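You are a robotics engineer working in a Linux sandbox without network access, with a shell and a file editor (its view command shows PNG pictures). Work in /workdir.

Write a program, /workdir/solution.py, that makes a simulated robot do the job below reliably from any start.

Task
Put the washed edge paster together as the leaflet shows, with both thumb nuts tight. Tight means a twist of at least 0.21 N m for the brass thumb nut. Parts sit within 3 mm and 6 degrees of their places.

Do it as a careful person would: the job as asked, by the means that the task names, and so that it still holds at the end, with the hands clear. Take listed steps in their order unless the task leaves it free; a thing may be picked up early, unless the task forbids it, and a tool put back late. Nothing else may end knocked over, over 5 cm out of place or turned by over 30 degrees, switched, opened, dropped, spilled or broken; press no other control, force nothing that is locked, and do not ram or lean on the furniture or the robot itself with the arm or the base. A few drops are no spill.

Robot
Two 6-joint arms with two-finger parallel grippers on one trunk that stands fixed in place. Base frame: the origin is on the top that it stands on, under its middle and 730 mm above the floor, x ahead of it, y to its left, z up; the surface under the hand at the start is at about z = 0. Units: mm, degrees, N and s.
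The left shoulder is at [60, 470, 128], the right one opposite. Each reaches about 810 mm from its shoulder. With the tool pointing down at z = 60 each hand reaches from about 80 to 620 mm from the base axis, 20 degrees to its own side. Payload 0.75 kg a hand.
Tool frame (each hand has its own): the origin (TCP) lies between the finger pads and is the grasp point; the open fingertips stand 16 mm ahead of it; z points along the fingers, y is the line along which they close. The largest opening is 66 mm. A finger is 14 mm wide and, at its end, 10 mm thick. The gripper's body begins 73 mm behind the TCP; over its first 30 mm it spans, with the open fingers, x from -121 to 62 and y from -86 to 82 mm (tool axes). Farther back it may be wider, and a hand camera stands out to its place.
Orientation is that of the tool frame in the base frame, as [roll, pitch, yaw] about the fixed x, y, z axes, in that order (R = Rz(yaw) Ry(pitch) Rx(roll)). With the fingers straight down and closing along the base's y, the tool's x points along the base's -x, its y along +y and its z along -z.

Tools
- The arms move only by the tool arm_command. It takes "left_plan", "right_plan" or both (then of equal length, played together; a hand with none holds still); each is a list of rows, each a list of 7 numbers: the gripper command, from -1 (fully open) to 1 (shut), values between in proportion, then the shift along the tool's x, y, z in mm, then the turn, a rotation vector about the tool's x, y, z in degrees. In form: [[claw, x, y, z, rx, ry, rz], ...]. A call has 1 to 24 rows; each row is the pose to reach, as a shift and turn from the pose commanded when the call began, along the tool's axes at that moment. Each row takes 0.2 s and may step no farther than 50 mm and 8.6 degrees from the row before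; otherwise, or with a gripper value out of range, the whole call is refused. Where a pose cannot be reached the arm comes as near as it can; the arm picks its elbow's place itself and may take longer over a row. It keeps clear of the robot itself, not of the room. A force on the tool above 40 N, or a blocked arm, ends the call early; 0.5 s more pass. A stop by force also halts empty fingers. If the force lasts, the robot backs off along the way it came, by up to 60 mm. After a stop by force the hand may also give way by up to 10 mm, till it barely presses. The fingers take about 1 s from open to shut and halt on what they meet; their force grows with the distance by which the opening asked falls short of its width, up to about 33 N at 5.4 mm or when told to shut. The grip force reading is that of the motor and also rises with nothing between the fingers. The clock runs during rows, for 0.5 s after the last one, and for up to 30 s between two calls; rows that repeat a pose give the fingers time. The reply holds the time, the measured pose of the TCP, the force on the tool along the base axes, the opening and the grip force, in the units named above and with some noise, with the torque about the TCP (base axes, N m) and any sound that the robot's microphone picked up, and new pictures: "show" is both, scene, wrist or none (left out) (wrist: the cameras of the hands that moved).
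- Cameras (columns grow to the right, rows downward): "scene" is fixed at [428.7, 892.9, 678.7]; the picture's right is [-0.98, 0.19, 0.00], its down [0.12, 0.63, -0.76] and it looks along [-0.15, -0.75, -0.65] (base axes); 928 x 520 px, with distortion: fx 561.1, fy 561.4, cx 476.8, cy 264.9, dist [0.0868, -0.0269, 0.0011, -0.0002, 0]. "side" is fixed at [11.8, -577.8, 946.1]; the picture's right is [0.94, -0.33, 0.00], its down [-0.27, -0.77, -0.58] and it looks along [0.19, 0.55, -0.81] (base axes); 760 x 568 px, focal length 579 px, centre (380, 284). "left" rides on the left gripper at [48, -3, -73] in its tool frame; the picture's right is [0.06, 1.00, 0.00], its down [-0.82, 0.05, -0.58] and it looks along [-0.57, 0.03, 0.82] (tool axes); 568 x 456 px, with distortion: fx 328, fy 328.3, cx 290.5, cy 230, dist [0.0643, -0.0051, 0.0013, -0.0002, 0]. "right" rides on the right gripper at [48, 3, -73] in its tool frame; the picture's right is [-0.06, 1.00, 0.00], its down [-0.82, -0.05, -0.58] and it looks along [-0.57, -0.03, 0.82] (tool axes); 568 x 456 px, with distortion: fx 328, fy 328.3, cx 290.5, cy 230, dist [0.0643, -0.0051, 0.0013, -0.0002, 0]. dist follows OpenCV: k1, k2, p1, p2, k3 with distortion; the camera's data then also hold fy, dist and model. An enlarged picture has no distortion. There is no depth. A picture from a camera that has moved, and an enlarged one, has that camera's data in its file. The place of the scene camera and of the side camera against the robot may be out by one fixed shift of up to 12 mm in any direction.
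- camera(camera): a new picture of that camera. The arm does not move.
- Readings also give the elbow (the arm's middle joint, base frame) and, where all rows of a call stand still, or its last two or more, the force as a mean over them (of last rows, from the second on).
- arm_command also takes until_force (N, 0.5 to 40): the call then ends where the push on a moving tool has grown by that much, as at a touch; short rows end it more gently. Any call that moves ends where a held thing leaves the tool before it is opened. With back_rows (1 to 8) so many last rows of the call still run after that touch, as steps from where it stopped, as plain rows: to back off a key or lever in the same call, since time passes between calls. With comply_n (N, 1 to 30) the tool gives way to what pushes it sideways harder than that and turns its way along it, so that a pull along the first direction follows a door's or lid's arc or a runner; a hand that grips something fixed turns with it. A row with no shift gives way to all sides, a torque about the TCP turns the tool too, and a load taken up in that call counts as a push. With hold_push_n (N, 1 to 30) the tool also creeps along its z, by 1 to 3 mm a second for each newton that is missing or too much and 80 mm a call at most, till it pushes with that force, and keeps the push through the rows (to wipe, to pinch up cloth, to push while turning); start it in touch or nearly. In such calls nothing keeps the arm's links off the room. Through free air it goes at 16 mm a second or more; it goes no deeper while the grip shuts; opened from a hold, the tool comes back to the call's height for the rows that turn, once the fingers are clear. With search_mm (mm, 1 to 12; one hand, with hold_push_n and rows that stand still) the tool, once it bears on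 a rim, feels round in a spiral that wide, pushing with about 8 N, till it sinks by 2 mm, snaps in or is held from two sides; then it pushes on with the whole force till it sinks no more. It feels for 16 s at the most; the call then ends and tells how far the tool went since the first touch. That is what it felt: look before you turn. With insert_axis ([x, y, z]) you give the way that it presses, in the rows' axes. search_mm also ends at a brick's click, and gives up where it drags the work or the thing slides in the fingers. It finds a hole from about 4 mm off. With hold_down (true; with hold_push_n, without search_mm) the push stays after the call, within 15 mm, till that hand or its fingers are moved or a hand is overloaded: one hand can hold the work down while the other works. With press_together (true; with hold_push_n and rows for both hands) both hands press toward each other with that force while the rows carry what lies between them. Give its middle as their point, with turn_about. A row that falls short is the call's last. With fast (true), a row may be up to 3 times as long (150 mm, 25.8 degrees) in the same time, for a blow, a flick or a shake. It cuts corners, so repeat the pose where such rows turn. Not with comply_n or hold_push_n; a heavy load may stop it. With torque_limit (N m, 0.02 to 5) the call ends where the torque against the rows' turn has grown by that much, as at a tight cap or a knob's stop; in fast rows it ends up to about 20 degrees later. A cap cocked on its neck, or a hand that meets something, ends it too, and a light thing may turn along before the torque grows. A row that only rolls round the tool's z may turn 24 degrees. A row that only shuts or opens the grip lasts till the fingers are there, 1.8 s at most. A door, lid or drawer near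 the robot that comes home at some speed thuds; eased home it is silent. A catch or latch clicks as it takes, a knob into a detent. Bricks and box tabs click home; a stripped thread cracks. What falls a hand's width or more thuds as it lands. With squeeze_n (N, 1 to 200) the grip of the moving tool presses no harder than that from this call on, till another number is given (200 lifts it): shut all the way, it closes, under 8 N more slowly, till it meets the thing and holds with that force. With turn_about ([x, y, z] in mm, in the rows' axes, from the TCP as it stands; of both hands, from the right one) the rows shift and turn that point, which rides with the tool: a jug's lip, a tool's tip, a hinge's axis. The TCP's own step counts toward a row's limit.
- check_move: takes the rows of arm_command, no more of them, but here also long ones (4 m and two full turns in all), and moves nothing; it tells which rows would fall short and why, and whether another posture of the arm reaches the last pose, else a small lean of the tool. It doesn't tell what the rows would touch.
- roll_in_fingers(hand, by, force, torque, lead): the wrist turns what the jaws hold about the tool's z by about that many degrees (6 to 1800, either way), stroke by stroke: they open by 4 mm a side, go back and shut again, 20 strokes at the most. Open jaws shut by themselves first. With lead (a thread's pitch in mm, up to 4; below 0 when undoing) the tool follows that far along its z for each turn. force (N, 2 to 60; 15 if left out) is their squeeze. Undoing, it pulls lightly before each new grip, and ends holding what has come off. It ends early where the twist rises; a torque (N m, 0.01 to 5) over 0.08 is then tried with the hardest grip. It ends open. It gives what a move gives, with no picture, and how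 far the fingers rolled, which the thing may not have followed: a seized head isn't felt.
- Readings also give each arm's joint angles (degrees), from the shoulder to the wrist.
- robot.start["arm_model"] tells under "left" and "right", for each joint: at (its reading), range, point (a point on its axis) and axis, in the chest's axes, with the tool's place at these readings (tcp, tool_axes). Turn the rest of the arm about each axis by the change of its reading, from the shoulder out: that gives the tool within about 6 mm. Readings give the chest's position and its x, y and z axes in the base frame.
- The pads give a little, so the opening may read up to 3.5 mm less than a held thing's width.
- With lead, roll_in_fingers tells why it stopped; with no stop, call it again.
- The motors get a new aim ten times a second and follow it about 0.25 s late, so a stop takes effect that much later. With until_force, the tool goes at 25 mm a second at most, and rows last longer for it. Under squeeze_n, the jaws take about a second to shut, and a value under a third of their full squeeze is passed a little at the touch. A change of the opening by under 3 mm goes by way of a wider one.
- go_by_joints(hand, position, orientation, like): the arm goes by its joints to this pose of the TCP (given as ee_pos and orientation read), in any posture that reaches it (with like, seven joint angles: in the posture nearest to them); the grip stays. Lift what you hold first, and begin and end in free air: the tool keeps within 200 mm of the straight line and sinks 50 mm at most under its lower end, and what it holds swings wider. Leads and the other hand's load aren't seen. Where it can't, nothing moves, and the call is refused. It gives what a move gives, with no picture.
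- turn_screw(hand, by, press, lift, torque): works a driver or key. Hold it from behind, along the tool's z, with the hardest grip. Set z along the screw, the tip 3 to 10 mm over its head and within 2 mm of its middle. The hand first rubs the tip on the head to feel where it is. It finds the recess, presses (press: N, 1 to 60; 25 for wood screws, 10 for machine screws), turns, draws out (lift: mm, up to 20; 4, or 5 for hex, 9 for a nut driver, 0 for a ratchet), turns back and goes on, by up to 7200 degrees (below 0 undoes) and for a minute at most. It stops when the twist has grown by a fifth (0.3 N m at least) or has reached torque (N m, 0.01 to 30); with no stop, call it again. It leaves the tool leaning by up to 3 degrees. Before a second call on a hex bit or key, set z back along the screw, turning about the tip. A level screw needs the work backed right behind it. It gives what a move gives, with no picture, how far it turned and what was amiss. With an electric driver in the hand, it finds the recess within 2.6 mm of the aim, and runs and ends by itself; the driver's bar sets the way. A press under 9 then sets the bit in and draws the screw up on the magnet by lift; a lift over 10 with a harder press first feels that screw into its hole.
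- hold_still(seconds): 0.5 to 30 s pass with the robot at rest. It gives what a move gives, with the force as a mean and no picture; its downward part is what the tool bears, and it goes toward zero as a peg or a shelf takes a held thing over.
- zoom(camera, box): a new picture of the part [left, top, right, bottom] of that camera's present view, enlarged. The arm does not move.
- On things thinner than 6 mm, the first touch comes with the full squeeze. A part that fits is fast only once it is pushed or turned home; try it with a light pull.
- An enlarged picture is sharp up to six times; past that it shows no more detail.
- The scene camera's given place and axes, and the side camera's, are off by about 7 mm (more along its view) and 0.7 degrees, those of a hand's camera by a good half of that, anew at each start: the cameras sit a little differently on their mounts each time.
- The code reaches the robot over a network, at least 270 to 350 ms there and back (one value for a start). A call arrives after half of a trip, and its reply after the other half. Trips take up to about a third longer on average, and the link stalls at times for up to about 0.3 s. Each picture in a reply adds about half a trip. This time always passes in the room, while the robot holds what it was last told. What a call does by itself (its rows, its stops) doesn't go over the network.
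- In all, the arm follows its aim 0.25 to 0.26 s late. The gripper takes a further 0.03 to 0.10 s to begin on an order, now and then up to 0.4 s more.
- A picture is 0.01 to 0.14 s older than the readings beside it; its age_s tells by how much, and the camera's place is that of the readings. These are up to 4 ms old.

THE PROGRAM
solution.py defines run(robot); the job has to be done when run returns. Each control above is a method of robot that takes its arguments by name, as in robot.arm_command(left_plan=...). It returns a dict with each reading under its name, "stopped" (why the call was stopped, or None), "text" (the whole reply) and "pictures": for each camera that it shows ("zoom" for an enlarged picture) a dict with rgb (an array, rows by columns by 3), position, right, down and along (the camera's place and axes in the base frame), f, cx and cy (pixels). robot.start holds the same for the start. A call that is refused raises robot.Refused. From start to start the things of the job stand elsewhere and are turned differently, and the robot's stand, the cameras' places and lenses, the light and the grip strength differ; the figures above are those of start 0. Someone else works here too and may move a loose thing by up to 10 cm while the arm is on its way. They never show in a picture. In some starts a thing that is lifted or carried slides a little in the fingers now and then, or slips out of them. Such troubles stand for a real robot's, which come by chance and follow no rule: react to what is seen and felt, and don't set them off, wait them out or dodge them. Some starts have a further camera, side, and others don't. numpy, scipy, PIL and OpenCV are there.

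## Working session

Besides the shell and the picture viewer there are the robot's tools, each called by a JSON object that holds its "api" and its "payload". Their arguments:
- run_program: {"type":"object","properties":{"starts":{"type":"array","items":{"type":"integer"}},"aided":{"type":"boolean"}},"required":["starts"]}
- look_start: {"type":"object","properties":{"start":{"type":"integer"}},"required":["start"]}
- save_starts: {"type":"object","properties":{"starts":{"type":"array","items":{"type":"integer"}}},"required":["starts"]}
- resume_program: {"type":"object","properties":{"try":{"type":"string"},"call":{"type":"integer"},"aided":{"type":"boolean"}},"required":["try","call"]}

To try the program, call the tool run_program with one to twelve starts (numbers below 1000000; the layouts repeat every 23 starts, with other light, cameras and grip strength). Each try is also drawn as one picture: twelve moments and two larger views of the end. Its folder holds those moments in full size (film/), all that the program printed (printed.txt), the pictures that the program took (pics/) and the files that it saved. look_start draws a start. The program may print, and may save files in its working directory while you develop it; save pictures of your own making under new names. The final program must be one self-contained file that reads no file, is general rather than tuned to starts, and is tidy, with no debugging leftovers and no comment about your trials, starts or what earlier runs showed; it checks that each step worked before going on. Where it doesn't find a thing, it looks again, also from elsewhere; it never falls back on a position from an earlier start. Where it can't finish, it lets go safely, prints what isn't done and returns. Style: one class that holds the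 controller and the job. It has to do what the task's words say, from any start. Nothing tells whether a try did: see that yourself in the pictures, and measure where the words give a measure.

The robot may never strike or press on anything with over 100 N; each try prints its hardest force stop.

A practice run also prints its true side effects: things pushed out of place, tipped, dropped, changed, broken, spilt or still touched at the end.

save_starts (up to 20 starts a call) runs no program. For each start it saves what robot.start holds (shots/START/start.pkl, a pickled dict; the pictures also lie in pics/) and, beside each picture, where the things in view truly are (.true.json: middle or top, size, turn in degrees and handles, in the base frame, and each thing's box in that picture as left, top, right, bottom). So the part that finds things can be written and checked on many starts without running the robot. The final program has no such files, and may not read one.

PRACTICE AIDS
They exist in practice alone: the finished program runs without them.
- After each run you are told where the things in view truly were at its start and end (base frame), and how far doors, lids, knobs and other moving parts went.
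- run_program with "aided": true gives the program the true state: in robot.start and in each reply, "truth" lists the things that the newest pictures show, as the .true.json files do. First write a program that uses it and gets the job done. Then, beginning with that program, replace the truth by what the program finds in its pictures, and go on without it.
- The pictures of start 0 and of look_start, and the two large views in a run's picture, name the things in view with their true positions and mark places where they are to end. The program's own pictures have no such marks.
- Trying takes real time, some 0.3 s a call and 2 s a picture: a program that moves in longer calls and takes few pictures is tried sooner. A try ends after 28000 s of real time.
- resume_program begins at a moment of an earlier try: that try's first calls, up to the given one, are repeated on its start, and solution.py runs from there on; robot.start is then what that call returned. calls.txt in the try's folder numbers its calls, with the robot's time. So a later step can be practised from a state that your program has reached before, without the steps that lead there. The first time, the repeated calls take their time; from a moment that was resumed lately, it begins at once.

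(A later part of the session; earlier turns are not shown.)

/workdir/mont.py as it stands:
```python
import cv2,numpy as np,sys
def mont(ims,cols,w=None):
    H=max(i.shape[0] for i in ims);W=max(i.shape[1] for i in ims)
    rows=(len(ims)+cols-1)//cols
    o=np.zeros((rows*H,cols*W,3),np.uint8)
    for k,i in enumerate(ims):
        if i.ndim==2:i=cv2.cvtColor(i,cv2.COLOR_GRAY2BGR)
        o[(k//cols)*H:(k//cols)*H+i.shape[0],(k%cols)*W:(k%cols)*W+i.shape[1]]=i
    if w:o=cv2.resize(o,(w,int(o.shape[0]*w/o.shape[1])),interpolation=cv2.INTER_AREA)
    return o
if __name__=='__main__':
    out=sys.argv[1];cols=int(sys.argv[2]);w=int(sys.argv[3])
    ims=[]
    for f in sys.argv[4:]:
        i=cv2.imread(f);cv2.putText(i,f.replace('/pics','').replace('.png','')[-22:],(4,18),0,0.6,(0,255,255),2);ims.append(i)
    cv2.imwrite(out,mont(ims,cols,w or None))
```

```bash
cd /workdir; cat src/e_plan.py
```

```text
# ---------------------------------------------------------------- planning

WIDE_OPEN = 66
CRUISE_HEIGHT = 140.0


def raised(pose, height):
    return shift(z=height) @ pose


def lowest_point(shape, pose):
    return (shape.corners @ pose[2, :3]).min() + pose[2, 3]


def gap_to(obstacles, shape, pose, far=30.0):
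    return min([gap_between(shape, pose, *obstacle, far) for obstacle in obstacles], default=far)


def own_gap(arm, joints, shape, pose):
    """The gap between a shape that this arm carries and its own upper arm."""
    return gap_between(shape, pose, UPPER_ARM, link_poses(arm.shoulder, joints + arm.zeros)[1])


def ways_to_hold(kind, pose):
    """The grasps that come from above and keep off the table: their indices, their twins' and the tool's poses."""
    tools = pose @ kind.twins[:, None] @ kind.grasps
    tilts = np.degrees(np.arccos(np.clip(-tools[..., 2, 2], -1, 1)))
    twins, grasps = np.nonzero((tilts < 67) & (np.abs(tools[..., 2, 1]) < 0.45))
    tools = tools[twins, grasps]
    floor = np.array([lowest_point(hand_shape(approach_opening(kind, grasp)), tool)
                      for grasp, tool in zip(grasps, tools)])
    costs = (tilts[twins, grasps] / 30) ** 2 + (tools[:, 2, 1] / 0.2) ** 2 + np.exp(-floor / 1.0) + (
        0.5 * kind.costs[grasps])
    keep = floor > 0.3
    return Record(grasps=grasps[keep], twins=twins[keep], tools=tools[keep], costs=costs[keep])


def approach_opening(kind, grasp):
    return int(min(kind.widths[grasp] + 14, WIDE_OPEN))


def release_opening(kind, grasp):
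    return int(min(kind.widths[grasp] + 5, WIDE_OPEN))


def reach_costs(arm, tools, stroke):
    """The strain of holding the tool there and of lifting it straight up by stroke."""
    return (strain(arm, joints_for(arm, tools)) + strain(arm, joints_for(arm, shift(z=stroke) @ tools))) / 2


def room_cost(arm, tool, opening, obstacles, least):
    """A cost for coming down on this tool pose near the obstacles; infinite where the gap falls under least."""
    hand, gap = hand_shape(opening), 30.0
    for height in (0, 12, 30, 60, 100):
        joints = lean_into_reach(arm, raised(tool, height))
        if joints is None:
            return np.inf
        pose = tool_at(arm, joints)
        gap = min(gap, gap_to(obstacles, hand, pose, 15.0), own_gap(arm, joints, hand, pose) - 15)
        if gap < least:
            return np.inf
    return 1.5 * np.exp(-(gap - least) / 3)


def make_stop(arm, kind, pose, obstacles, stroke=10.0, seat=False):
    """A place where an arm may take or leave a part, with the cost of each way to hold it there."""
    ways = ways_to_hold(kind, pose)
    return Record(arm=arm, kind=kind, pose=pose, obstacles=obstacles, seat=seat, ways=ways, known={},
                  bounds=ways.costs + reach_costs(arm, ways.tools, stroke))


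def best_way(stop, grasp):
    """The least cost of this grasp at the stop, and the pose of the part (one of its twins) that goes with it."""
    if grasp not in stop.known:
        kind, best = stop.kind, (np.inf, None)
        opening = (release_opening if stop.seat else approach_opening)(kind, grasp)
        rows = np.flatnonzero(stop.ways.grasps == grasp)
        if gap_between(hand_shape(release_opening(kind, grasp)), kind.grasps[grasp], kind.shape, np.eye(4)) > 0.8:
            for row in rows[np.argsort(stop.bounds[rows])]:
                if stop.bounds[row] >= best[0]:
                    break
                cost = stop.bounds[row] + room_cost(stop.arm, stop.ways.tools[row], opening, stop.obstacles,
                                                    0.7 if stop.seat else 2.0)
                if cost < best[0]:
                    best = cost, stop.pose @ kind.twins[stop.ways.twins[row]]
        stop.known[grasp] = best
    return stop.known[grasp]


def least_bounds(stop):
    bounds = np.full(len(stop.kind.grasps), np.inf)
    np.minimum.at(bounds, stop.ways.grasps, stop.bounds)
    return bounds


def best_move(source, target):
    """The best grasp to take a part from one stop to another with the same arm, or None."""
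    bounds, best = least_bounds(source) + least_bounds(target), None
    for grasp in np.argsort(bounds):
        if bounds[grasp] >= (best.cost if best else np.inf):
            break
        take_cost, take = best_way(source, grasp)
        leave_cost, leave = best_way(target, grasp) if take is not None else (np.inf, None)
        if take_cost + leave_cost < (best.cost if best else np.inf):
            best = Record(arm=source.arm, grasp=grasp, take=take, leave=leave, cost=take_cost + leave_cost,
                          seat=target.seat)
    return best


def grasp_costs(stop):
    return np.array([best_way(stop, grasp)[0] if np.isfinite(bound) else np.inf
                     for grasp, bound in enumerate(least_bounds(stop))])


def free_spots(kind, obstacles):
    """Places on the table between the arms where the part may be put down."""
    spots = np.array([(x, y, 0.0) for x in range(70, 520, 30) for y in range(-330, 331, 30)])
    room = np.full(len(spots), 60.0)
    for shape, pose in obstacles:
        for height in (3, 20):
            room = np.minimum(room, -depth_inside(shape, carry(inv(pose), spots + height * Z)))
    return spots[room > min(np.sort(kind.shape.high - kind.shape.low)[1] / 2 + 15, 50)]


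def relay_moves(sources, targets, obstacles):
    """The first move of the best way by a stop on the table, for a change of hand or of the side that is up."""
    kind = sources[0].kind
    first, last = ([grasp_costs(stop) for stop in stops] for stops in (sources, targets))
    spots, options = free_spots(kind, obstacles), []
    places = np.array([shift(*spot) @ turn(Z, yaw) for spot in spots for yaw in range(0, 360, 20)])
    for rest in kind.rests:
        rest = shift(*-carry(rest, kind.centre) * (1, 1, 0)) @ rest
        ways = ways_to_hold(kind, rest)
        totals = np.full((2, len(places)), np.inf)
        for total, stops, costs in zip(totals, (sources, targets), (first, last)):
            for stop, cost in zip(stops, costs):
                there = cost[ways.grasps] + ways.costs
                rows = [row for row in np.argsort(there)[:40] if np.isfinite(there[row])]
                if rows:
                    reach = reach_costs(stop.arm, places[:, None] @ ways.tools[rows], 10.0)
                    np.minimum(total, (there[rows] + reach).min(axis=1), out=total)
        bounds = totals.sum(axis=0)
        options += [(bounds[i], places[i] @ rest) for i in np.argsort(bounds)[:600] if np.isfinite(bounds[i])]
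    best, tried = None, 0
    for bound, pose in sorted(options, key=lambda option: option[0]):
        if best and (bound >= best.cost or tried > 12):
            break
        gap = gap_to(obstacles, kind.shape, pose)
        if gap < 14:
            continue
        tried += 1
        stops = [make_stop(source.arm, kind, pose, obstacles) for source in sources]
        there = cheapest(best_move(source, stop) for source, stop in zip(sources, stops))
        onward = there and cheapest(best_move(stop, target) for stop, target in zip(stops, targets))
        if onward:
            there.cost += onward.cost + 2 * np.exp(-(gap - 14) / 6)
            best = cheapest([best, there])
    return best


def cheapest(moves):
    return min((move for move in moves if move), key=lambda move: move.cost, default=None)


def between(start, end, step=6.0):
    count = int(np.abs(end - start).max() / step) + 1
    return [start + (end - start) * (k + 1) / count for k in range(count)]


def paced(arm, path, pace):
    """The path cut into rows of at most pace mm and 7.5 degrees, starting and ending gently."""
    tools = [tool_pose(arm.drawn_shoulder, joints) for joints in path]
    steps = np.array([to_step(inv(a) @ b) for a, b in zip(tools, tools[1:])])
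    lengths = np.maximum(np.linalg.norm(steps[:, :3], axis=1) / pace, np.linalg.norm(steps[:, 3:], axis=1) / 7.5)
    lengths[0] = max(lengths[0], 0.5)
    along = np.r_[0, np.cumsum(lengths + 1e-6)]
    speeds = np.ones(int(along[-1]) + (3 if along[-1] > 3 else 1))
    if along[-1] > 3:
        speeds[[0, 1, -2, -1]] = 0.3, 0.7, 0.7, 0.3
    marks = np.r_[0, np.cumsum(speeds)] * along[-1] / speeds.sum()
    return np.transpose([np.interp(marks, along, column) for column in path.T])


def carried_shapes(arm, joints):
    tool = tool_at(arm, joints)
    shapes = [(hand_shape(round(arm.opening)), tool)]
    return shapes + [(arm.load.kind.shape, tool @ arm.load.in_hand)] if arm.load else shapes


def underside(arm, joints):
    return min(lowest_point(*carried) for carried in carried_shapes(arm, joints))


def climb(arm, joints, height):
    """A path straight up from these joints until the hand and its load are all above this height."""
    path, tool = [joints], tool_at(arm, joints)
    for rise in np.arange(10.0, 400.0, 10.0):
        if underside(arm, path[-1]) >= height:
            break
        higher = lean_into_reach(arm, raised(tool, rise))
        if higher is None:
            break
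        path.append(higher)
    return path


def path_gap(arm, path, obstacles):
    return min(min(gap_to(obstacles, *carried), own_gap(arm, joints, *carried), underside(arm, joints) - 90)
               for joints in path for carried in carried_shapes(arm, joints))


def find_route(arm, goal, obstacles):
    """A path of joint angles to the goal: up, across above everything on the table, and down."""
    routes = []
    for height, tuck in ((0, 0), (CRUISE_HEIGHT, 0), (180, 0), (180, 0.4), (230, 0.8)):
        up, down = climb(arm, arm.reading, height), climb(arm, goal, height)[::-1]
        corners = [up[-1]] + [end + tuck * (TUCKED - end) * (0, 1, 1, 1, 1, 0) for end in (up[-1], down[0])] + [down[0]]
        across = [joints for start, end in zip(corners, corners[1:]) if np.any(start != end)
                  for joints in between(start, end)]
        gap = path_gap(arm, [up[-1]] + across, obstacles)
        routes.append((gap, up[1:] + across + down[1:]))
        if gap >= (16 if height else 28):
            return routes[-1][1]
    gap, route = max(routes, key=lambda option: option[0])
    if gap < 4:
        raise RuntimeError(f"the {arm.hand} hand finds no free way")
    return route


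TUCKED = np.array([0.0, -20.0, 100.0, 0.0, 90.0, 0.0])


def looking_joints(arm, target, distances, slants, obstacles, floor=165.0):
    """All postures on a grid that put the target in the free, upper middle of the hand's picture."""
    tools = []
    for distance, slant, bearing, roll in itertools.product(distances, slants, range(0, 360, 30), range(0, 360, 30)):
        if slant or not bearing:
            camera = turn(Z, bearing) @ turn(Y, slant) @ shift(z=distance) @ DOWN @ turn(Z, roll) @ turn(X, -14)
            tools.append(shift(*target) @ camera @ inv(arm.mount))
    tools = np.array(tools)
    joints = joints_for(arm, tools)
    hand = hand_shape(WIDE_OPEN)
    return [row for row, tool in zip(joints, tools)
            if strain(arm, row) < 0.9 and tool[2, 2] < -0.5 and lowest_point(hand, tool) > floor
            and gap_to(obstacles, hand, tool) > 25 and own_gap(arm, row, hand, tool) > 25]
```

```bash
cd /workdir; cat src/g_job.py
```

```text
# ---------------------------------------------------------------- the robot and its job

class EdgePasterJob:
    def __init__(self, robot):
        self.robot = robot
        self.arms = [make_arm(hand, robot.start) for hand in ("left", "right")]
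        self.frame = None
        self.things = []

    # ------------------------------------------------------------ moving

    def note(self, reply):
        for arm in self.arms:
            arm.reading = solve_joints(arm.drawn_shoulder, read_tool(reply, arm.hand))
            arm.opening = max(reply[arm.hand + "_opening"], 0.0)
        return reply

    def resume(self, arm):
        """After a call that moved the arm by itself, take its aim to be where it stands."""
        arm.intent, arm.aim, arm.leaning = arm.reading, arm.reading - gravity_sag(arm.reading), np.zeros(6)

    def follow(self, arm, path, pace=30.0, touching=False):
        """Lead the joints along a path, at most pace mm a row, aiming past it by their sag and friction.

        In free air the path starts from the readings. In touch it starts from what was last intended, so that
        the arm keeps pressing."""
        if not touching:
            arm.intent = arm.reading
        aims = [arm.aim]
        for joints in path:
            leaning = np.where(np.abs(joints - arm.intent) > 0.03, np.sign(joints - arm.intent), arm.leaning)
            slack = (leaning - arm.leaning) * FRICTION
            if np.any(slack) and len(aims) == 1:
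                aims.append(aims[-1] + 0.8 * slack)
                slack *= 0.2
            aims.append(aims[-1] + joints - arm.intent + slack + gravity_sag(arm.intent) - gravity_sag(joints))
            arm.intent, arm.leaning = joints, leaning
        aims = paced(arm, np.array(aims), pace)
        for first in range(0, len(aims) - 1, 22):
            back = inv(tool_pose(arm.drawn_shoulder, aims[first]))
            rows = [[arm.claw] + to_step(back @ tool_pose(arm.drawn_shoulder, aim)).tolist()
                    for aim in aims[first + 1:first + 23]]
            reply = self.note(self.robot.arm_command(**{arm.hand + "_plan": rows}, show="none"))
            if reply["stopped"]:
                self.resume(arm)
                raise RuntimeError(f"the {arm.hand} hand was stopped: {reply['stopped']}")
        arm.aim = aims[-1]

    def glide(self, arm, tool, pace=12.0, touching=False):
        """Move the tool in a straight line."""
        start = tool_at(arm, arm.intent if touching else arm.reading)
        step = to_step(inv(start) @ tool)
        count = int(max(np.linalg.norm(step[:3]) / 8, np.linalg.norm(step[3:]) / 6)) + 1
        path = [lean_into_reach(arm, start @ from_step(step * (k + 1) / count)) for k in range(count)]
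        if any(joints is None for joints in path):
            raise RuntimeError(f"the {arm.hand} hand cannot reach there")
        self.follow(arm, path, pace, touching)

    def home_in(self, arm, tool, tolerance, tries=4):
        """Correct by the readings until the tool is within tolerance (mm) of the pose."""
        goal = lean_into_reach(arm, tool)
        if goal is None:
            raise RuntimeError(f"the {arm.hand} hand cannot reach there")
        for _ in range(tries):
            miss = to_step(inv(tool_at(arm, arm.reading)) @ tool_at(arm, goal))
            if np.linalg.norm(miss[:3]) < tolerance and np.linalg.norm(miss[3:]) < tolerance:
                break
            self.glide(arm, tool_at(arm, goal))

    def travel(self, arm, goal):
        if goal is None:
            raise RuntimeError(f"the {arm.hand} hand cannot reach there")
        self.follow(arm, find_route(arm, goal, self.obstacles(arm.load)))

    def set_jaws(self, arm, opening):
        arm.claw = float(np.clip(1 - 2 * opening / WIDE_OPEN, -1, 1))
        self.note(self.robot.arm_command(**{arm.hand + "_plan": [[arm.claw] + [0] * 6]}, show="none"))

    def park(self, arm):
        if np.abs(arm.reading - TUCKED).max() > 5:
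            self.travel(arm, TUCKED)

    def take_turn(self, arm):
        for other in self.arms:
            if other is not arm:
                self.park(other)

    def obstacles(self, *but):
        things = [(thing.kind.shape, thing.pose) for thing in self.things if not any(thing is other for other in but)]
        return things + [(MAST, np.eye(4))] + [(PEDESTAL, arm.shoulder) for arm in self.arms]

    # ------------------------------------------------------------ looking

    def look(self, arm):
        view = make_view(self.robot.camera(camera=arm.hand)["pictures"][arm.hand])
        joints = solve_joints(arm.drawn_shoulder, view.pose @ inv(arm.drawn_mount))
        tool = tool_at(arm, joints)
        if arm.load:
            arm.load.pose = tool @ arm.load.in_hand
        return Record(view=view, joints=joints, tool=tool, camera=tool @ arm.mount,
                      fingers=(finger_shape(round(arm.opening)), tool, 1.5))

    def fit(self, shot, thing, spread, guess=None, search=True):
        screens = [shot.fingers] + [(other.kind.shape, other.pose, 0.7) for other in self.things if other is not thing]
        return fit_shape([(shot.view, shot.camera, screens)], thing.kind.shape,
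                         thing.pose if guess is None else guess, spread, search)

    def find_fingers(self, arm):
        """Learn from the fingertips in the picture how the camera truly sits on the hand."""
        self.set_jaws(arm, WIDE_OPEN)
        view = self.look(arm).view
        fit = fit_shape([(view, arm.drawn_mount, [])], OPEN_TIPS, np.eye(4), spread_of(3.5, 0.3, arm.drawn_mount))
        print(f"{arm.hand} fingers: {fit.support:.2f}")
        if fit.support > 0.5:
            arm.mount = inv(fit.pose) @ arm.drawn_mount

    def calibrate(self, arm):
        """Look at the frame from many sides and learn how the arm truly stands against its readings."""
        self.take_turn(arm)
        frame = self.frame.pose
        postures = np.array(looking_joints(arm, frame[:3, 3] + 30 * Z, (290, 340), (0, 15, 32), self.obstacles()))
        chosen = [postures[np.argmin(strain(arm, postures))]]
        while len(chosen) < 6:
            apart = np.min([np.linalg.norm((postures - other) * (1, 1, 1, 1, 1, 0.3), axis=1) for other in chosen], 0)
            chosen.append(postures[np.argmax(apart)])
        sightings, covariance = [], np.eye(len(arm.errors))
        while chosen:
            self.travel(arm, chosen.pop(int(np.argmin([np.abs(goal - arm.reading).max() for goal in chosen]))))
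            shot = self.look(arm)
            effects = error_effects(arm, shot.joints, frame)
            fit = self.fit(shot, self.frame, root_of(effects @ covariance @ effects.T + np.diag([2] * 3 + [0.2] * 3)))
            print(f"{arm.hand} calibration: {fit.support:.2f}", to_step(inv(frame) @ fit.pose).round(1))
            if fit.support > 0.5:
                sightings.append((shot.joints, inv(shot.camera) @ fit.pose, fit.covariance))
                covariance = fit_errors(arm, sightings, frame)
        return len(sightings) >= 4

    def refit_frame(self, shot):
        """Update the frame's pose, and that of the parts in it, from a close picture."""
        flat = shift(*self.frame.pose[:2, 3]) @ turn(Z, yaw_of(self.frame.pose))
        fit = self.fit(shot, self.frame, spread_of((1.5, 1.5, 1.0), (0.25, 0.25, 0.5)), flat)
        print(f"  frame: {fit.support:.2f} of {fit.count}", to_step(inv(flat) @ fit.pose).round(1))
        if fit.support < 0.45:
            return False
        change = fit.pose @ inv(self.frame.pose)
        for thing in self.things:
            if thing is self.frame or thing.seat:
                thing.pose = change @ thing.pose
        return True

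    def refit_loose(self, shot, thing):
        """Update the pose of a part that lies about where it is thought to."""
        level = inv(thing.pose) @ shift(*carry(thing.pose, thing.kind.centre))
        rolls = thing.kind.round_about is X
        fit = self.fit(shot, thing, spread_of((4, 4, 3 if rolls else 1.2), (2, 2, 4) if rolls else (0.6, 0.6, 6), level))
        print(f"  {thing.kind.name}: {fit.support:.2f} of {fit.count}", to_step(inv(thing.pose) @ fit.pose).round(1))
        if fit.support < 0.45:
            return False
        thing.pose = fit.pose
        return True

    def refit_load(self, shot, arm):
        """Update how the part sits between the fingers."""
        thing = arm.load
        pads = inv(thing.in_hand) @ shift(PAD_MIDDLE, 0, FINGERTIP - 4)
        fit = self.fit(shot, thing, spread_of((2.0, 0.7, 1.5), (0.8, 4.0, 0.8), pads))
        print(f"  held {thing.kind.name}: {fit.support:.2f} of {fit.count}",
              to_step(inv(shot.tool) @ fit.pose @ inv(thing.in_hand)).round(1), arm.opening)
        if fit.support < 0.4:
            return False
        thing.pose, thing.in_hand = fit.pose, inv(shot.tool) @ fit.pose
        return True

    # ------------------------------------------------------------ handling parts

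    def plan_move(self, thing, seat, entry):
        """The next move that brings the part toward its seat: straight there, or to a stop on the table."""
        kind, obstacles = thing.kind, self.obstacles(thing)
        sources = [make_stop(arm, kind, thing.pose, obstacles) for arm in self.arms]
        targets = [make_stop(arm, kind, self.frame.pose @ shift(*seat), obstacles, entry - seat[2] + 6, True)
                   for arm in self.arms]
        move = cheapest(best_move(source, target) for source, target in zip(sources, targets))
        if move is None or move.cost > 5:
            relay = relay_moves(sources, targets, obstacles)
            if relay and (move is None or relay.cost + 3 < move.cost):
                return relay
        return move

    def pick(self, thing, move):
        arm, kind = move.arm, thing.kind
        grasp, width = kind.grasps[move.grasp], kind.widths[move.grasp]
        self.take_turn(arm)
        thing.pose = move.take
        top = carry(thing.pose, kind.shape.corners)[:, 2].max()
        rise = top + 25 - lowest_point(hand_shape(WIDE_OPEN), thing.pose @ grasp)
        if arm.opening < WIDE_OPEN - 2:
            self.set_jaws(arm, WIDE_OPEN)
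        self.travel(arm, lean_into_reach(arm, raised(thing.pose @ grasp, rise)))
        if not self.refit_loose(self.look(arm), thing):
            raise RuntimeError(f"the {kind.name} is not where it was")
        tool = thing.pose @ grasp
        self.set_jaws(arm, approach_opening(kind, move.grasp))
        self.home_in(arm, raised(tool, rise - 15), 2.0)
        self.glide(arm, raised(tool, 4))
        self.home_in(arm, tool, 0.9, 3)
        print("  at the part", to_step(inv(tool) @ tool_at(arm, arm.reading)).round(1))
        self.set_jaws(arm, 0)
        print(f"  closed to {arm.opening:.1f} on {width}")
        if not -4.5 < arm.opening - width < 2:
            raise RuntimeError(f"the fingers missed the {kind.name}")
        miss = to_step(inv(tool_at(arm, arm.reading)) @ tool) * (1, 0, 1, 0, 1, 0)
        thing.in_hand, thing.width, arm.load = from_step(miss) @ inv(grasp), width, thing
        self.glide(arm, raised(tool, 22), 8.0)
        if not self.refit_load(self.look(arm), arm):
            raise RuntimeError(f"the {kind.name} is not in the fingers")

    def load_miss(self, arm, pose):
        """The step, in base axes, from the pose that the load should have to the one that it has."""
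        held = tool_at(arm, arm.reading) @ arm.load.in_hand
        return np.r_[held[:3, 3] - pose[:3, 3], to_step(held @ inv(pose))[3:]]

    def bring_load(self, arm, pose, pace=6.0, touching=False):
        self.glide(arm, pose @ inv(arm.load.in_hand), pace, touching)
        miss = self.load_miss(arm, pose)
        print(f"    z {pose[2, 3]:.1f} miss", miss.round(1))
        return miss

    def let_go(self, arm):
        thing = arm.load
        thing.pose = tool_at(arm, arm.reading) @ thing.in_hand
        self.set_jaws(arm, thing.width + 5)
        arm.load = None
        top = carry(thing.pose, thing.kind.shape.corners)[:, 2].max()
        tool = tool_at(arm, arm.reading)
        self.glide(arm, raised(tool, top + 8 - underside(arm, arm.reading)), 6.0)

    def put_down(self, arm, pose):
        self.travel(arm, lean_into_reach(arm, raised(pose, 30) @ inv(arm.load.in_hand)))
        self.refit_load(self.look(arm), arm)
        for height in (8, 3, -1.5):
            self.bring_load(arm, raised(pose, height))
        self.let_go(arm)

    def insert(self, arm, seat, entry, twin):
        thing = arm.load

        def above(height):
            return self.frame.pose @ shift(seat[0], seat[1], height) @ twin

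        self.travel(arm, lean_into_reach(arm, above(entry + 22) @ inv(thing.in_hand)))
        for attempt in range(4):
            self.bring_load(arm, above(entry + 9))
            shot = self.look(arm)
            self.refit_load(shot, arm)
            self.refit_frame(shot)
            for height in (6, 4, 2.5, 1.5):
                miss = self.bring_load(arm, above(entry + height))
                if height < 5 and np.linalg.norm(miss[:2]) < 0.5 and np.linalg.norm(miss[3:]) < 0.6:
                    break
            if self.bring_load(arm, above(entry - 6), 3.0)[2] > 2.5:
                self.bring_load(arm, above(entry + 12), touching=True)
                continue
            self.bring_load(arm, above(seat[2] - 3), 5.0, True)
            miss = self.load_miss(arm, above(seat[2]))
            if miss[2] < 1.8:
                self.bring_load(arm, above(seat[2] + miss[2]), touching=True)
                self.let_go(arm)
                thing.pose, thing.seat = above(seat[2]), seat
                return
            self.bring_load(arm, above(entry + 12), touching=True)
        raise RuntimeError(f"the {thing.kind.name} does not go in")

    def check_seated(self, arm, thing):
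        self.follow(arm, climb(arm, arm.reading, CRUISE_HEIGHT)[1:] or [arm.reading])
        self.set_jaws(arm, WIDE_OPEN)
        shot = self.look(arm)
        self.refit_frame(shot)
        fit = self.fit(shot, thing, spread_of(2.0, 2.0))
        print(f"  seated {thing.kind.name}: {fit.support:.2f} of {fit.count}", to_step(inv(thing.pose) @ fit.pose).round(1))

    def mount_part(self, kind, seat, entry):
        place = self.frame.pose @ shift(*seat)
        thing = min((thing for thing in self.things if thing.kind is kind and not thing.seat),
                    key=lambda thing: np.linalg.norm(thing.pose[:2, 3] - place[:2, 3]))
        while not thing.seat:
            move = self.plan_move(thing, seat, entry)
            print(f"{kind.name}: {move.arm.hand} hand, cost {move.cost:.1f}, to the {'frame' if move.seat else 'table'}")
            twin = inv(self.frame.pose @ shift(*seat)) @ move.leave
            self.pick(thing, move)
            if move.seat:
                self.insert(move.arm, seat, entry, twin)
                self.check_seated(move.arm, thing)
            else:
                self.put_down(move.arm, move.leave)
```

```bash
cd /workdir; cat dev.py harness.py t13.py; cat runs/010_start1/solution.py; cat solution.py; ls runs
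```

```text
import pickle,json,glob,sys,os,time
for _f in sorted(glob.glob('/workdir/src/*.py')):
    exec(compile(open(_f).read(),_f,'exec'))
sys.path.insert(0,"/workdir")
from mont import mont
np.set_printoptions(precision=2,suppress=True,linewidth=160)
def load_pic(f):
    if f.endswith('.pkl'): return pickle.load(open(f,'rb'))
    p=json.load(open(f[:-4]+'.json')); p['rgb']=cv2.imread(f)[:,:,::-1].copy(); return p
def overlay(view,items,scale=2,crop=True,img=None):
    im=cv2.resize(np.ascontiguousarray(view.rgb[:,:,::-1]),None,fx=scale,fy=scale,interpolation=cv2.INTER_CUBIC) if img is None else img
    allp=[]
    for shape,pose,screens in items:
        e=visible_edges(view,shape,pose,screens,5000)
        for p,o in zip(e.pixel,e.outer):
            q=((p+0.5)*scale-0.5).round().astype(int)
            im[max(q[1],0):q[1]+1+(scale>1.5),max(q[0],0):q[0]+1+(scale>1.5)]=(0,255,255) if o else (255,0,255)
        allp.append(e.pixel)
    if crop and sum(map(len,allp)):
        p=np.vstack(allp)*scale; lo=np.maximum(p.min(0)-20,0).astype(int);hi=(p.max(0)+20).astype(int)
        im=im[lo[1]:hi[1],lo[0]:hi[0]]
    return im
def cam_spread(pose_in_cam,mm=(4,4,4),deg=(2,2,2),pivot=(0,0,0)):
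    # spread of the shape (own axes) due to camera uncertainty
    out=[]
    for k,s in enumerate(list(mm)+list(deg)):
        d=np.zeros(6);d[k]=0.01
        out.append(to_step(inv(pose_in_cam)@shift(*pivot)@from_step(d)@inv(shift(*pivot))@pose_in_cam)*100*s)
    return np.array(out).T
SH={'left':np.array([60,470,128.]),'right':np.array([60,-470,128.])}
def links(hand,q):
    T=shift(*SH[hand]);out=[]
    for pre,ax,a in zip([(0,0,0),(0,0,0),(59.55,0,300),(0,0,300),(0,0,0),(0,0,0)],[Z,Y,Y,Z,Y,Z],q):
        T=T@shift(*pre)@turn(ax,a);out.append(T)
    return out
def FK(hand,q): return links(hand,q)[-1]@shift(0,0,199.7)
def IK(hand,T):
    w=T[:3,3]-199.7*T[:3,2]-SH[hand];r=np.hypot(w[0],w[1]);d=np.linalg.norm(w);L1=np.hypot(59.55,300);L2=300;o=np.arctan2(59.55,300)
    if d>L1+L2: return None
    e=np.arccos((d*d-L1*L1-L2*L2)/(2*L1*L2));a=np.arctan2(r,w[2])-np.arctan2(L2*np.sin(e),L1+L2*np.cos(e))
    q1,q2,q3=np.degrees([np.arctan2(w[1],w[0]),a-o,e+o])
    R=(turn(Z,q1)@turn(Y,q2+q3))[:3,:3].T@T[:3,:3]
    return np.array([q1,q2,q3,*np.degrees([np.arctan2(R[1,2],R[0,2]),np.arccos(R[2,2]),np.arctan2(R[2,1],-R[2,0])])])
def read_pose(r,hand):
    T=np.eye(4);T[:3,:3]=Rotation.from_euler('xyz',r[hand+'_orientation'],degrees=True).as_matrix();T[:3,3]=r[hand+'_ee_pos'];return T
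def go(robot,hand,T):
    return robot.go_by_joints(hand=hand,position=[float(x) for x in T[:3,3]],orientation=[float(x) for x in Rotation.from_matrix(T[:3,:3]).as_euler('xyz',degrees=True)])
def rows_to(A,B,g,n=1,hold=0):
    s=to_step(inv(A)@B);n=max(n,int(np.ceil(max(np.linalg.norm(s[:3])/48,np.linalg.norm(s[3:])/8.4))))
    return [[g]+[float(x) for x in s*(k+1)/n] for k in range(n)]+[[g]+[float(x) for x in s]]*hold
def slim(r): return {k:v for k,v in r.items() if k!='pictures'}
def jmove(robot,hand,q0,q1,g,**kw):
    n=2
    while True:
        P=[FK(hand,q0+(q1-q0)*k/n) for k in range(n+1)]
        st=np.array([to_step(inv(a)@b) for a,b in zip(P,P[1:])])
        if np.linalg.norm(st[:,:3],axis=1).max()<45 and np.linalg.norm(st[:,3:],axis=1).max()<8: break
        n+=1
    for i in range(0,n,16):
        r=robot.arm_command(**{hand+'_plan':[[g]+[float(x) for x in to_step(inv(P[i])@p)] for p in P[i+1:i+17]]},**kw)
    return r
exec(open('/workdir/t13.py').read().split("if __name__")[0])
import traceback
KINDS={k.name:k for k in NAMES.values()}
class Wrap:
    def __init__(s,robot,n=0): s.r=robot;s.start=robot.start;s.Refused=robot.Refused;s.n=n;s.last=None;s.log=open('replies.txt','w');s.truth={}
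    def __getattr__(s,name):
        def call(**k):
            r=getattr(s.r,name)(**k);s.n+=1;s.last=r
            h='left' if ('left_plan' in k or k.get('hand')=='left') else 'right'
            if 't' in r: s.log.write(f"{s.n} {name} t={r['t']} {h} pos={r[h+'_ee_pos']} F={r[h+'_wrist_force']} op={r[h+'_opening']} gf={r[h+'_grasp_force']} stop={r['stopped']} "+' '.join(l for l in r['text'].split('\n') if not l.startswith(('t:','left_','right_','chest','left joints','right joints')))+'\n');s.log.flush()
            return r
        return call
_fit=fit_shape;_count=[0]
def fit_shape(views,shape,guess,spread,*a,**k):
    f=_fit(views,shape,guess,spread,*a,**k)
    if not QUIET[0]:
        v,cam,scr=views[0];b=inv(cam);_count[0]+=1
        im=overlay(v,[(shape,b@f.pose,[(s,b@p,m) for s,p,m in scr])],1.5,False)
        cv2.imwrite(f'fit{_count[0]:03d}.jpg',im);print(f'[{_count[0]}]',end='')
        if KEEP[0]: pickle.dump((dict(rgb=v.rgb,focal=v.focal,centre=v.centre,dist=v.dist,size=v.size,white=v.white),cam,[(name_of(s),p,m) for s,p,m in scr],name_of(shape),guess,spread,f.pose),open(f'fit{_count[0]:03d}.pkl','wb'))
    return f
QUIET=[False];KEEP=[True]
def name_of(shape):
    for k in KINDS.values():
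        if k.shape is shape:return k.name
    return 'tips' if shape is OPEN_TIPS else round(2*shape.solids[1].corners[0,1])
def save_state(job,tag):
    th=[{**vars(t),'kind':t.kind.name} for t in job.things]
    arms=[{**vars(a),'load':None if a.load is None else [t is a.load for t in job.things].index(True)} for a in job.arms]
    pickle.dump((th,arms,job.robot.n),open(f'state{job.robot.n}.pkl','wb'));print(f'== call {job.robot.n} {tag}',flush=True)
def load_state(robot,f):
    th,arms,n=pickle.load(open(f,'rb'));job=EdgePasterJob.__new__(EdgePasterJob);job.robot=Wrap(robot,n)
    job.things=[Record(**{**t,'kind':KINDS[t['kind']]}) for t in th];job.frame=[t for t in job.things if t.kind is FRAME][0]
    job.arms=[Record(**{**a,'load':None if a['load'] is None else job.things[a['load']]}) for a in arms];return job
def layout_of(robot):
    p=np.array(robot.start['left_ee_pos']+robot.start['right_ee_pos']);tr=[t for t in robot.start['truth'] if 'frame' in t['name']][0]
    return min(range(23),key=lambda s:np.linalg.norm([t for t in truth_things(s) if t.kind is FRAME][0].pose[:2,3]-tr['centre'][:2]))
def shape_named(n): return KINDS[n].shape if n in KINDS else OPEN_TIPS if n=='tips' else finger_shape(n)
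def load_fit(f):
    d,cam,scr,name,guess,spread,pose=pickle.load(open(f,'rb'))
    v=make_view(dict(rgb=d['rgb'],right=X,down=Y,along=Z,position=np.zeros(3),f=d['focal'][0],fy=d['focal'][1],cx=d['centre'][0]+.5,cy=d['centre'][1]+.5,dist=d['dist']),d['white'])
    return Record(view=v,cam=cam,screens=[(shape_named(n),p,m) for n,p,m in scr],shape=shape_named(name),name=name,guess=guess,spread=spread,pose=pose)
def show(d,pose,scale=2,crop=True):
    b=inv(d.cam);return overlay(d.view,[(d.shape,b@pose,[(s,b@p,m) for s,p,m in d.screens])],scale,crop)
def refit(d,**k): return _fit([(d.view,d.cam,d.screens)],d.shape,d.guess,d.spread,**k)
def side_by_side(ims,f='v/a.jpg',h=None):
    h=h or max(i.shape[0] for i in ims);cv2.imwrite(f,np.hstack([cv2.resize(i,None,fx=h/i.shape[0],fy=h/i.shape[0])[:h] for i in ims]),[1,90])
exec(open('/workdir/dev.py').read())
NAMES={'trough':TROUGH,'brass bearing':BRASS_BEARING,'blue bearing':BLUE_BEARING,'steel':STEEL_ROLLER,'rubber':RUBBER_ROLLER,'keeper':KEEPER,'thumb':NUT,'feed':FEED_TABLE,'wiper':WIPER,'frame':FRAME,'cradle':CRADLE,'leaflet':LEAFLET}
def thing_of(t):
    for n,k in NAMES.items():
        if n in t['name']:
            R=turn(Z,t['yaw'])
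            if k is STEEL_ROLLER and t['centre'][2]<30:R=R@turn(Y,-3.2)
            if k is WIPER and t['centre'][2]<30:R=R@WIPER.rests[1]
            P=shift(*t['centre'])@R@shift(*-k.shape.middle)
            if k in(FRAME,CRADLE,LEAFLET):P[2,3]=0
            return Record(kind=k,pose=P,seat=None)
def truth_things(s):
    out=[]
    for f in glob.glob(f'/workdir/shots/{s}/pics/*.true.json'):
        for t in json.load(open(f))['things']:
            th=thing_of(t)
            if th and not any(o.kind is th.kind and np.linalg.norm(o.pose[:3,3]-th.pose[:3,3])<5 for o in out):out.append(th)
    return out
if __name__=='__main__':
  for s in map(int,sys.argv[1:]):
    st=pickle.load(open(f'shots/{s}/start.pkl','rb'));job=EdgePasterJob(Record(start=st));job.things=truth_things(s)
    F=[t for t in job.things if t.kind is FRAME][0].pose;line=[];t0=time.time()
    for kind,seats,entry in STEPS:
        for seat in seats:
            P=F@shift(*seat);c=[t for t in job.things if t.kind is kind and t.seat is None]
            if not c: line.append(kind.name[:6]+' none');continue
            th=min(c,key=lambda t:np.linalg.norm(t.pose[:2,3]-P[:2,3]));ob=job.obstacles(th)
            src=[make_stop(a,kind,th.pose,ob) for a in job.arms];tg=[make_stop(a,kind,P,ob,entry-seat[2]+6,True) for a in job.arms]
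            m=cheapest(best_move(a,b) for a,b in zip(src,tg));tag=''
            if not m or m.cost>8:
                r=relay_moves(src,tg,ob)
                if r and(not m or r.cost+4<m.cost):m=r;tag='R'
            tilt=lambda P:int(np.degrees(np.arccos(min(1,-(P@kind.grasps[m.grasp])[2,2]))))
            line.append(kind.name[:5]+(f' {tag}{m.arm.hand[0]}{m.cost:.0f}/{tilt(m.take)}' if m else ' FAIL'))
            th.pose=P;th.seat=seat
    print(s,f'{time.time()-t0:.0f}s',', '.join(line),flush=True)
exec(open('/workdir/harness.py').read())
def run(robot):
    job=EdgePasterJob(Wrap(robot));job.things=truth_things(layout_of(robot));job.frame=[t for t in job.things if t.kind is FRAME][0]
    try:
        for arm in job.arms: job.find_fingers(arm)
        for arm in job.arms: job.calibrate(arm);print(arm.errors*ERROR_SIZES)
        save_state(job,'calibrated')
        for kind,seats,entry in STEPS[:6]:
            for seat in seats:
                job.mount_part(kind,seat,entry);save_state(job,kind.name)
    except Exception: traceback.print_exc()
exec(open('/workdir/harness.py').read())
def run(robot):
    def tr(r): print([(t['name'],t['centre'],{k:v for k,v in t.items() if k not in('name','centre','box','size')}) for t in r.get('truth',[]) if 'steel' in t['name']])
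    r=robot.zoom(camera='side',box=[330,170,470,330]);tr(r)
    r=robot.arm_command(right_plan=[[-0.4,0,0,0,0,0,0]],show='wrist');print(r['right_ee_pos']);tr(r)
    r=robot.arm_command(right_plan=[[-1,0,0,-20*k,0,0,0] for k in range(1,5)],show='wrist');tr(r)
003_start8
004_start8
005_start1
006_start1
006_start22
006_start7
007_start1
007_start22
007_start7
008_start1
009_start1
010_start1
011_start1
```

```bash
cd /workdir; cat lay.txt | head -80; cat dims.py | head -80
```

```text
--- 0 ['scene', 'right', 'left', 'side'] [316.2, 157.0, 269.2] [278.5, -73.5, 268.2] [0.1, -0.2, 128.0] [60.0, 470.0, 0.0] [428.7 892.9 678.7] [  11.8 -577.8  946.1]
   blue bearing [149, 157, 17] [26, 32, 34] 165.0 0 
   blue bearing [450, 336, 17] [26, 32, 34] 89.0 0 
   brass bearing [66, 139, 12] [26, 32, 24] -67.0 0 
   brass bearing [85, 196, 12] [26, 32, 24] 81.0 0 
   brass thumb nut [316, -430, 9] [28, 28, 17] 77.0 0 
   brass thumb nut [390, -123, 9] [28, 28, 17] -177.0 0 
   edge paster frame [329, 101, 59] [210, 160, 119] 171.0 0 
   grey rubber roller [423, -123, 15] [188, 30, 30] 89.0 9 
   keeper plate [196, -53, 6] [22, 72, 12] 14.0 0 
   keeper plate [455, -298, 6] [22, 72, 12] 29.0 0 
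   leaflet [574, 50, 133] [420, 193, 265] -90.0 0 
   red paste wiper [399, 522, 38] [80, 35, 75] -144.0 0 
   roller cradle [304, -255, 18] [150, 124, 36] -99.0 0 
   steel paste roller [268, -259, 34] [208, 52, 52] -99.0 7 
   white paste trough [240, 433, 13] [92, 55, 26] 95.0 0 
   yellow feed table [374, 274, 39] [106, 54, 78] -71.0 0 
--- 1 ['scene', 'right', 'left', 'side'] [307.3, 174.3, 268.9] [279.6, -72.4, 268.5] [-0.1, -0.0, 128.1] [60.0, 470.0, 0.0] [-277.9 1127.4 1314.4] [ -24.9   71.5 1068.9]
   blue bearing [167, 364, 17] [26, 32, 34] -93.0 0 
   blue bearing [404, 167, 17] [26, 32, 34] 2.0 0 
   brass bearing [377, 366, 12] [26, 32, 24] 37.0 0 
   brass bearing [477, 65, 12] [26, 32, 24] -82.0 0 
   brass thumb nut [218, -108, 9] [28, 28, 17] -156.0 0 
   brass thumb nut [305, -253, 9] [28, 28, 17] -25.0 0 
   edge paster frame [258, 18, 59] [210, 160, 119] -174.0 0 
   grey rubber roller [188, -175, 15] [188, 30, 30] 178.0 0 
   keeper plate [200, -279, 6] [22, 72, 12] -2.0 0 
   keeper plate [425, -7, 6] [22, 72, 12] 124.0 0 
   leaflet [624, 6, 133] [420, 193, 265] -90.0 0 
   red paste wiper [196, 202, 38] [80, 35, 75] -109.0 0 
   roller cradle [428, -236, 18] [150, 124, 36] -84.0 0 
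   steel paste roller [394, -250, 34] [208, 52, 52] -84.0 7 
   white paste trough [294, 238, 13] [92, 55, 26] 25.0 0 
   yellow feed table [426, 255, 39] [106, 54, 78] 19.0 0 
--- 2 ['scene', 'right', 'left', 'side'] [319.8, 149.9, 268.7] [259.2, -125.6, 293.4] [0.1, 0.0, 127.8] [60.0, 470.0, 0.0] [ 291.3 -868.1  692. ] [  30.1   21.4 1179. ]
   blue bearing [113, 30, 17] [26, 32, 34] -51.0 0 
   blue bearing [408, 361, 17] [26, 32, 34] -89.0 0 
   brass bearing [216, 210, 12] [26, 32, 24] 4.0 0 
   brass bearing [229, 332, 12] [26, 32, 24] -159.0 0 
   brass thumb nut [274, -221, 9] [28, 28, 17] -38.0 0 
   brass thumb nut [376, -390, 9] [28, 28, 17] 141.0 0 
   edge paster frame [359, 34, 59] [210, 160, 119] 97.0 0 
   grey rubber roller [501, -339, 15] [188, 30, 30] 85.0 0 
   keeper plate [100, -246, 6] [22, 72, 12] -83.0 0 
   keeper plate [284, -131, 6] [22, 72, 12] -120.0 0 
   leaflet [614, -8, 133] [420, 193, 265] -88.0 0 
   red paste wiper [195, 9, 38] [80, 35, 75] -50.0 0 
   roller cradle [395, -270, 18] [150, 124, 36] -90.0 0 
   steel paste roller [266, -375, 21] [208, 52, 52] -91.0 3 
   white paste trough [389, 228, 13] [92, 55, 26] 122.0 0 
   yellow feed table [513, 431, 39] [106, 54, 78] 4.0 0 
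--- 3 ['scene', 'right', 'left', 'side'] [300.2, 470.2, 325.5] [240.7, -342.4, 372.0] [-0.0, 0.1, 127.9] [60.0, 470.0, 0.0] [-266.9  515.8  947.6] [-148.6 -418.  1508.2]
   blue bearing [78, 45, 17] [26, 32, 34] -41.0 0 
   blue bearing [229, 9, 17] [26, 32, 34] -44.0 0 
   brass bearing [242, 84, 12] [26, 32, 24] -27.0 0 
   brass bearing [288, 200, 12] [26, 32, 24] -165.0 0 
   brass thumb nut [204, -341, 9] [28, 28, 17] -1.0 0 
   brass thumb nut [208, -539, 9] [28, 28, 17] -155.0 0 
   edge paster frame [352, -127, 59] [210, 160, 119] -91.0 0 
   grey rubber roller [483, -434, 15] [188, 30, 30] -93.0 0 
   keeper plate [160, -260, 6] [22, 72, 12] 82.0 0 
   keeper plate [194, -436, 6] [22, 72, 12] -2.0 0 
   letter a block [323, 486, 14] [24, 30, 27] -90.0 0 
   letter e block [255, 486, 14] [24, 30, 27] -96.0 0 
   red paste wiper [445, 308, 38] [80, 35, 75] 25.0 0 
   steel paste roller [296, -487, 21] [208, 52, 52] 100.0 78 
   white paste trough [153, -108, 13] [92, 55, 26] -71.0 0 
   yellow feed table [232, 335, 39] [106, 54, 78] -111.0 0 
--- 4 ['scene', 'right', 'left', 'side'] [396.4, 470.9, 263.5] [335.1, -250.0, 269.7] [-0.1, 0.2, 128.1] [60.0, 470.0, 0.0] [-233.5  531.1  962.4] [-319.7  190.3 1468.9]
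   blue bearing [18, 142, 17] [26, 32, 34] -99.0 0 
   blue bearing [401, 169, 17] [26, 32, 34] 99.0 0 
   brass bearing [135, 358, 12] [26, 32, 24] 158.0 0 
   brass bearing [221, 255, 12] [26, 32, 24] 154.0 0 
   brass thumb nut [151, -283, 9] [28, 28, 17] -72.0 0 
   brass thumb nut [240, -508, 9] [28, 28, 17] 97.0 0 
   edge paster frame [229, -85, 59] [210, 160, 119] -10.0 0 
   grey rubber roller [390, -138, 15] [188, 30, 30] -94.0 0 
   keeper plate [76, -293, 6] [22, 72, 12] 12.0 0 
   keeper plate [179, -369, 6] [22, 72, 12] -115.0 0 
   letter a block [273, 536, 14] [24, 30, 27] -90.0 0 
exec(open('/workdir/dev.py').read())
from scipy.spatial import cKDTree
def fit_dims(build,P,data,free,iters=4,prior=1.0,verbose=True):
    # data: list of dict(view,pose(in cam),screens)
    P=dict(P);P0=dict(P)
    for it in range(iters):
        sh=build(P)
        feat=lambda e:np.c_[e.point,e.normal_a+e.normal_b]
        D=[]
        for k in free:
            Q=dict(P);Q[k]+=0.02;s2=build(Q)
            d,j=cKDTree(feat(s2.edge)).query(feat(sh.edge))
            dp=(s2.edge.point[j]-sh.edge.point)/0.02
            dp-=sh.edge.along*(dp*sh.edge.along).sum(1,keepdims=True)
            dp[np.linalg.norm(dp,axis=1)>4]=0
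            D.append((dp,(s2.edge.rounding[j]-sh.edge.rounding)/0.02))
        H=np.eye(len(free))/prior**2;g=-np.array([P[k]-P0[k] for k in free])/prior**2;res=[]
        for d in data:
            v=d['view']
            f=fit_shape([(v,np.eye(4),d['screens'])],sh,d['pose'],cam_spread(d['pose'],(1.5,)*3,(0.5,)*3,d['pose'][:3,3]),search=False,most=1500)
            d['pose']=f.pose;d['support']=f.support
            e=visible_edges(v,sh,f.pose,d['screens'],3000)
            J=edge_jacobian(v,e,f.pose)
            ppm=np.median(np.linalg.norm(J[:,:3],axis=1))
            reach=int(max(4,2.5*ppm))
            place,good=find_peaks(*edge_strength(v,e,reach+1))
            w=max(0.9,ppm*(0.9 if it<iters/2 else 0.4))
            like=good*np.exp(-0.5*(place/w)**2);b=like.argmax(1);r=place[np.arange(len(b)),b];wt=like.max(1)
            ed=sh.edge;i=e.index;mid=unit(ed.normal_a[i]+ed.normal_b[i]);eye=inv(f.pose)[:3,3]
            side=unit(np.cross(unit(ed.point[i]-eye),ed.along[i]));side*=np.where((side*mid).sum(1)<0,-1,1)[:,None]
            dr=np.where(e.contour[:,None],side,mid)-np.sqrt(2)*mid
            K=np.array([((dp[i]+dr*rr[i,None])*J[:,:3]).sum(1) for dp,rr in D]).T
            wt=wt*(wt>0.1)*0.2
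            A=J.T@(J*wt[:,None])+np.eye(6)*0.02;B=J.T@(K*wt[:,None])
            H+=K.T@(K*wt[:,None])-B.T@np.linalg.solve(A,B);g+=K.T@(wt*r)-B.T@np.linalg.solve(A,J.T@(wt*r))
            res.append(np.sqrt((wt*r*r).sum()/wt.sum())/ppm)
        st=np.linalg.solve(H,g);sd=np.sqrt(np.diag(np.linalg.inv(H)))
        for k,s in zip(free,st):P[k]+=float(s)
    if verbose:
        print('rms mm',np.round(res,2),'support',np.round([d['support'] for d in data],2))
        print(', '.join(f'{k}={P[k]:.2f}({s:.2f})' for k,s in zip(free,sd)))
    return P
def truth_pose(start,name,near=None):
    best=None
    for f in glob.glob(f'/workdir/shots/{start}/pics/*.true.json'):
        for t in json.load(open(f))['things']:
            if name in t['name'] and (near is None or np.hypot(*(np.array(t['centre'][:2])-near[:2]))<20): return t
def frame_b(P):
    g='green';S=[block((-105,105),(-80,80),(0,P['h']),g,P['rb'])];h=P['h']-0.01;r=P['rp'];rr=P['rr']
    for s in (-1,1):
        xs=(s*(P['px']-P['pw']),s*(P['px']+P['pw']))
        S+=[block(xs,(P['py']+P['gap'],P['py']+P['pe']),(h,P['pt']),g,r),block(xs,(P['py']-P['gap'],P['py']-P['pe']),(h,P['pt']),g,r),block(xs,(P['py']-P['pe'],P['py']+P['pe']),(h,P['pf']),g,r)]
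        S+=[peg(s*P['px'],P['py']+P['sy'],[(P['pt']-.01,P['sr']),(P['st']-1.2,P['sr']),(P['st'],P['sr']-1)],'steel'),peg(s*P['px'],P['py']-P['sy'],[(P['pt']-.01,P['nr']),(P['nt']-2,P['nr']),(P['nt'],P['nr']-1)],'steel')]
        S+=[block((s*P['tx0'],s*P['tx1']),(P['py']-P['tl'],P['py']+P['tl']),(h,P['th']),g,rr),block((-P['tl2'],P['tl2']),(P['py']+s*P['ty0'],P['py']+s*P['ty1']),(h,P['th']),g,rr)]
        S+=[block((s*P['wx0'],s*P['wx1']),(P['wy0'],P['wy2']),(h,P['wh']),g,rr)]
        S+=[block((s*P['kx0'],s*P['kx1']),(P['ky0'],P['ky3']),(h,P['kh']),g,rr),block((s*P['kx2'],s*P['kx3']),(P['ky0'],P['ky3']),(h,P['kh']),g,rr),block((s*P['kx0'],s*P['kx3']),(P['ky0'],P['ky1']),(h,P['kh']),g,rr),block((s*P['kx0'],s*P['kx3']),(P['ky2'],P['ky3']),(h,P['kh']),g,rr)]
    S+=[block((-P['wx1'],P['wx1']),(P['wy1'],P['wy2']),(h,P['wh']),g,rr),block((-P['tl2'],P['tl2']),(P['vy0'],P['vy1']),(h,P['vh']),g,rr)]
    return make_shape(S,spacing=1.5)
FP=dict(h=10,rb=2,rp=1,rr=0.8,px=78,pw=7,py=8,gap=12,pe=34,pt=92,pf=26,sy=23,sr=4,st=119,nr=3,nt=100,tx0=47,tx1=51,tl=18,th=15,tl2=28,ty0=28.3,ty1=32,wx0=41,wx1=46,wy0=42,wy1=63,wy2=68,wh=20,kx0=40,kx1=44,kx2=54,kx3=58,ky0=-74,ky1=-70,ky2=-26.5,ky3=-22.5,kh=20,vy0=40.3,vy1=43.3,vh=15)
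def bearing_b(P,c):
    S=[block((-13,13),(-P['b'],P['b']),(0,P['f']),c)];H=P['H']
    for s in (-1,1):
        S.append(solid([(x,s*y,z) for x in(-13,13) for y,z in[(P['u'],P['f']-.01),(P['b'],P['f']-.01),(P['b'],H),(P['u']+P['c'],H),(P['u'],H-P['c2'])]],c))
        for t in (-1,1):
            S.append(solid([(t*x,s*y,z) for y in(P['b']-.01,P['w']) for x,z in[(P['g']+P['k'],0),(13,0),(13,H),(P['g'],H),(P['g'],P['k2'])]],c))
    return make_shape(S,spacing=0.5)
BP=dict(b=11.2,f=12,H=24,u=5.5,c=2,c2=2.5,w=16,g=7,k=1.5,k2=3)
def keeper_b(P):
    return make_shape([block((-P['w'],P['w']),(-36,36),(0,P['H']),'steel',P['r'])],[(np.c_[circle(r,24)+(0,y),np.full(24,P['H'])],'steel') for y,r in((P['y1'],P['r1']),(-P['y2'],P['r2']))],0.7)
KP=dict(w=11,H=12,r=0.3,y1=23,y2=23,r1=4.7,r2=4.7)
def nut_b(P):
    return make_shape([peg(0,0,[(P['z'],13.7),(P['H'],13.7)],'gold',24),peg(0,0,[(0,P['rb']),(P['z']+.01,P['rb'])],'gold',24)],[(np.c_[circle(P['r'],24),np.full(24,P['H'])],'gold')],0.5)
NP=dict(z=5,H=17,rb=9,r=4.2)
def wiper_b(P):
    c='red';r=P['r']
    return make_shape([block((-40,40),(0,P['t']),(0,P['H']),c,r),block((-40,40),(0,P['ft']),(0,P['fh']),c,r),block((-P['lx'],P['lx']),(-P['ly'],0.01),(P['l0'],P['l1']),c,r)])
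WP=dict(t=10,H=75,ft=18,fh=14,lx=37,ly=17,l0=33,l1=37,r=0.5)
def table_b(P):
    c='gold';r=P['r']
    return make_shape([block((-53,53),(-27,P['y1']),(P['z0'],P['z1']),c,r),block((-P['fx'],P['fx']),(-27,P['fy']),(P['z0'],P['H']),c,r)]+[block((s*P['lx'],s*53),(-27,P['ly']),(0,P['z1']),c,r) for s in(-1,1)])
```

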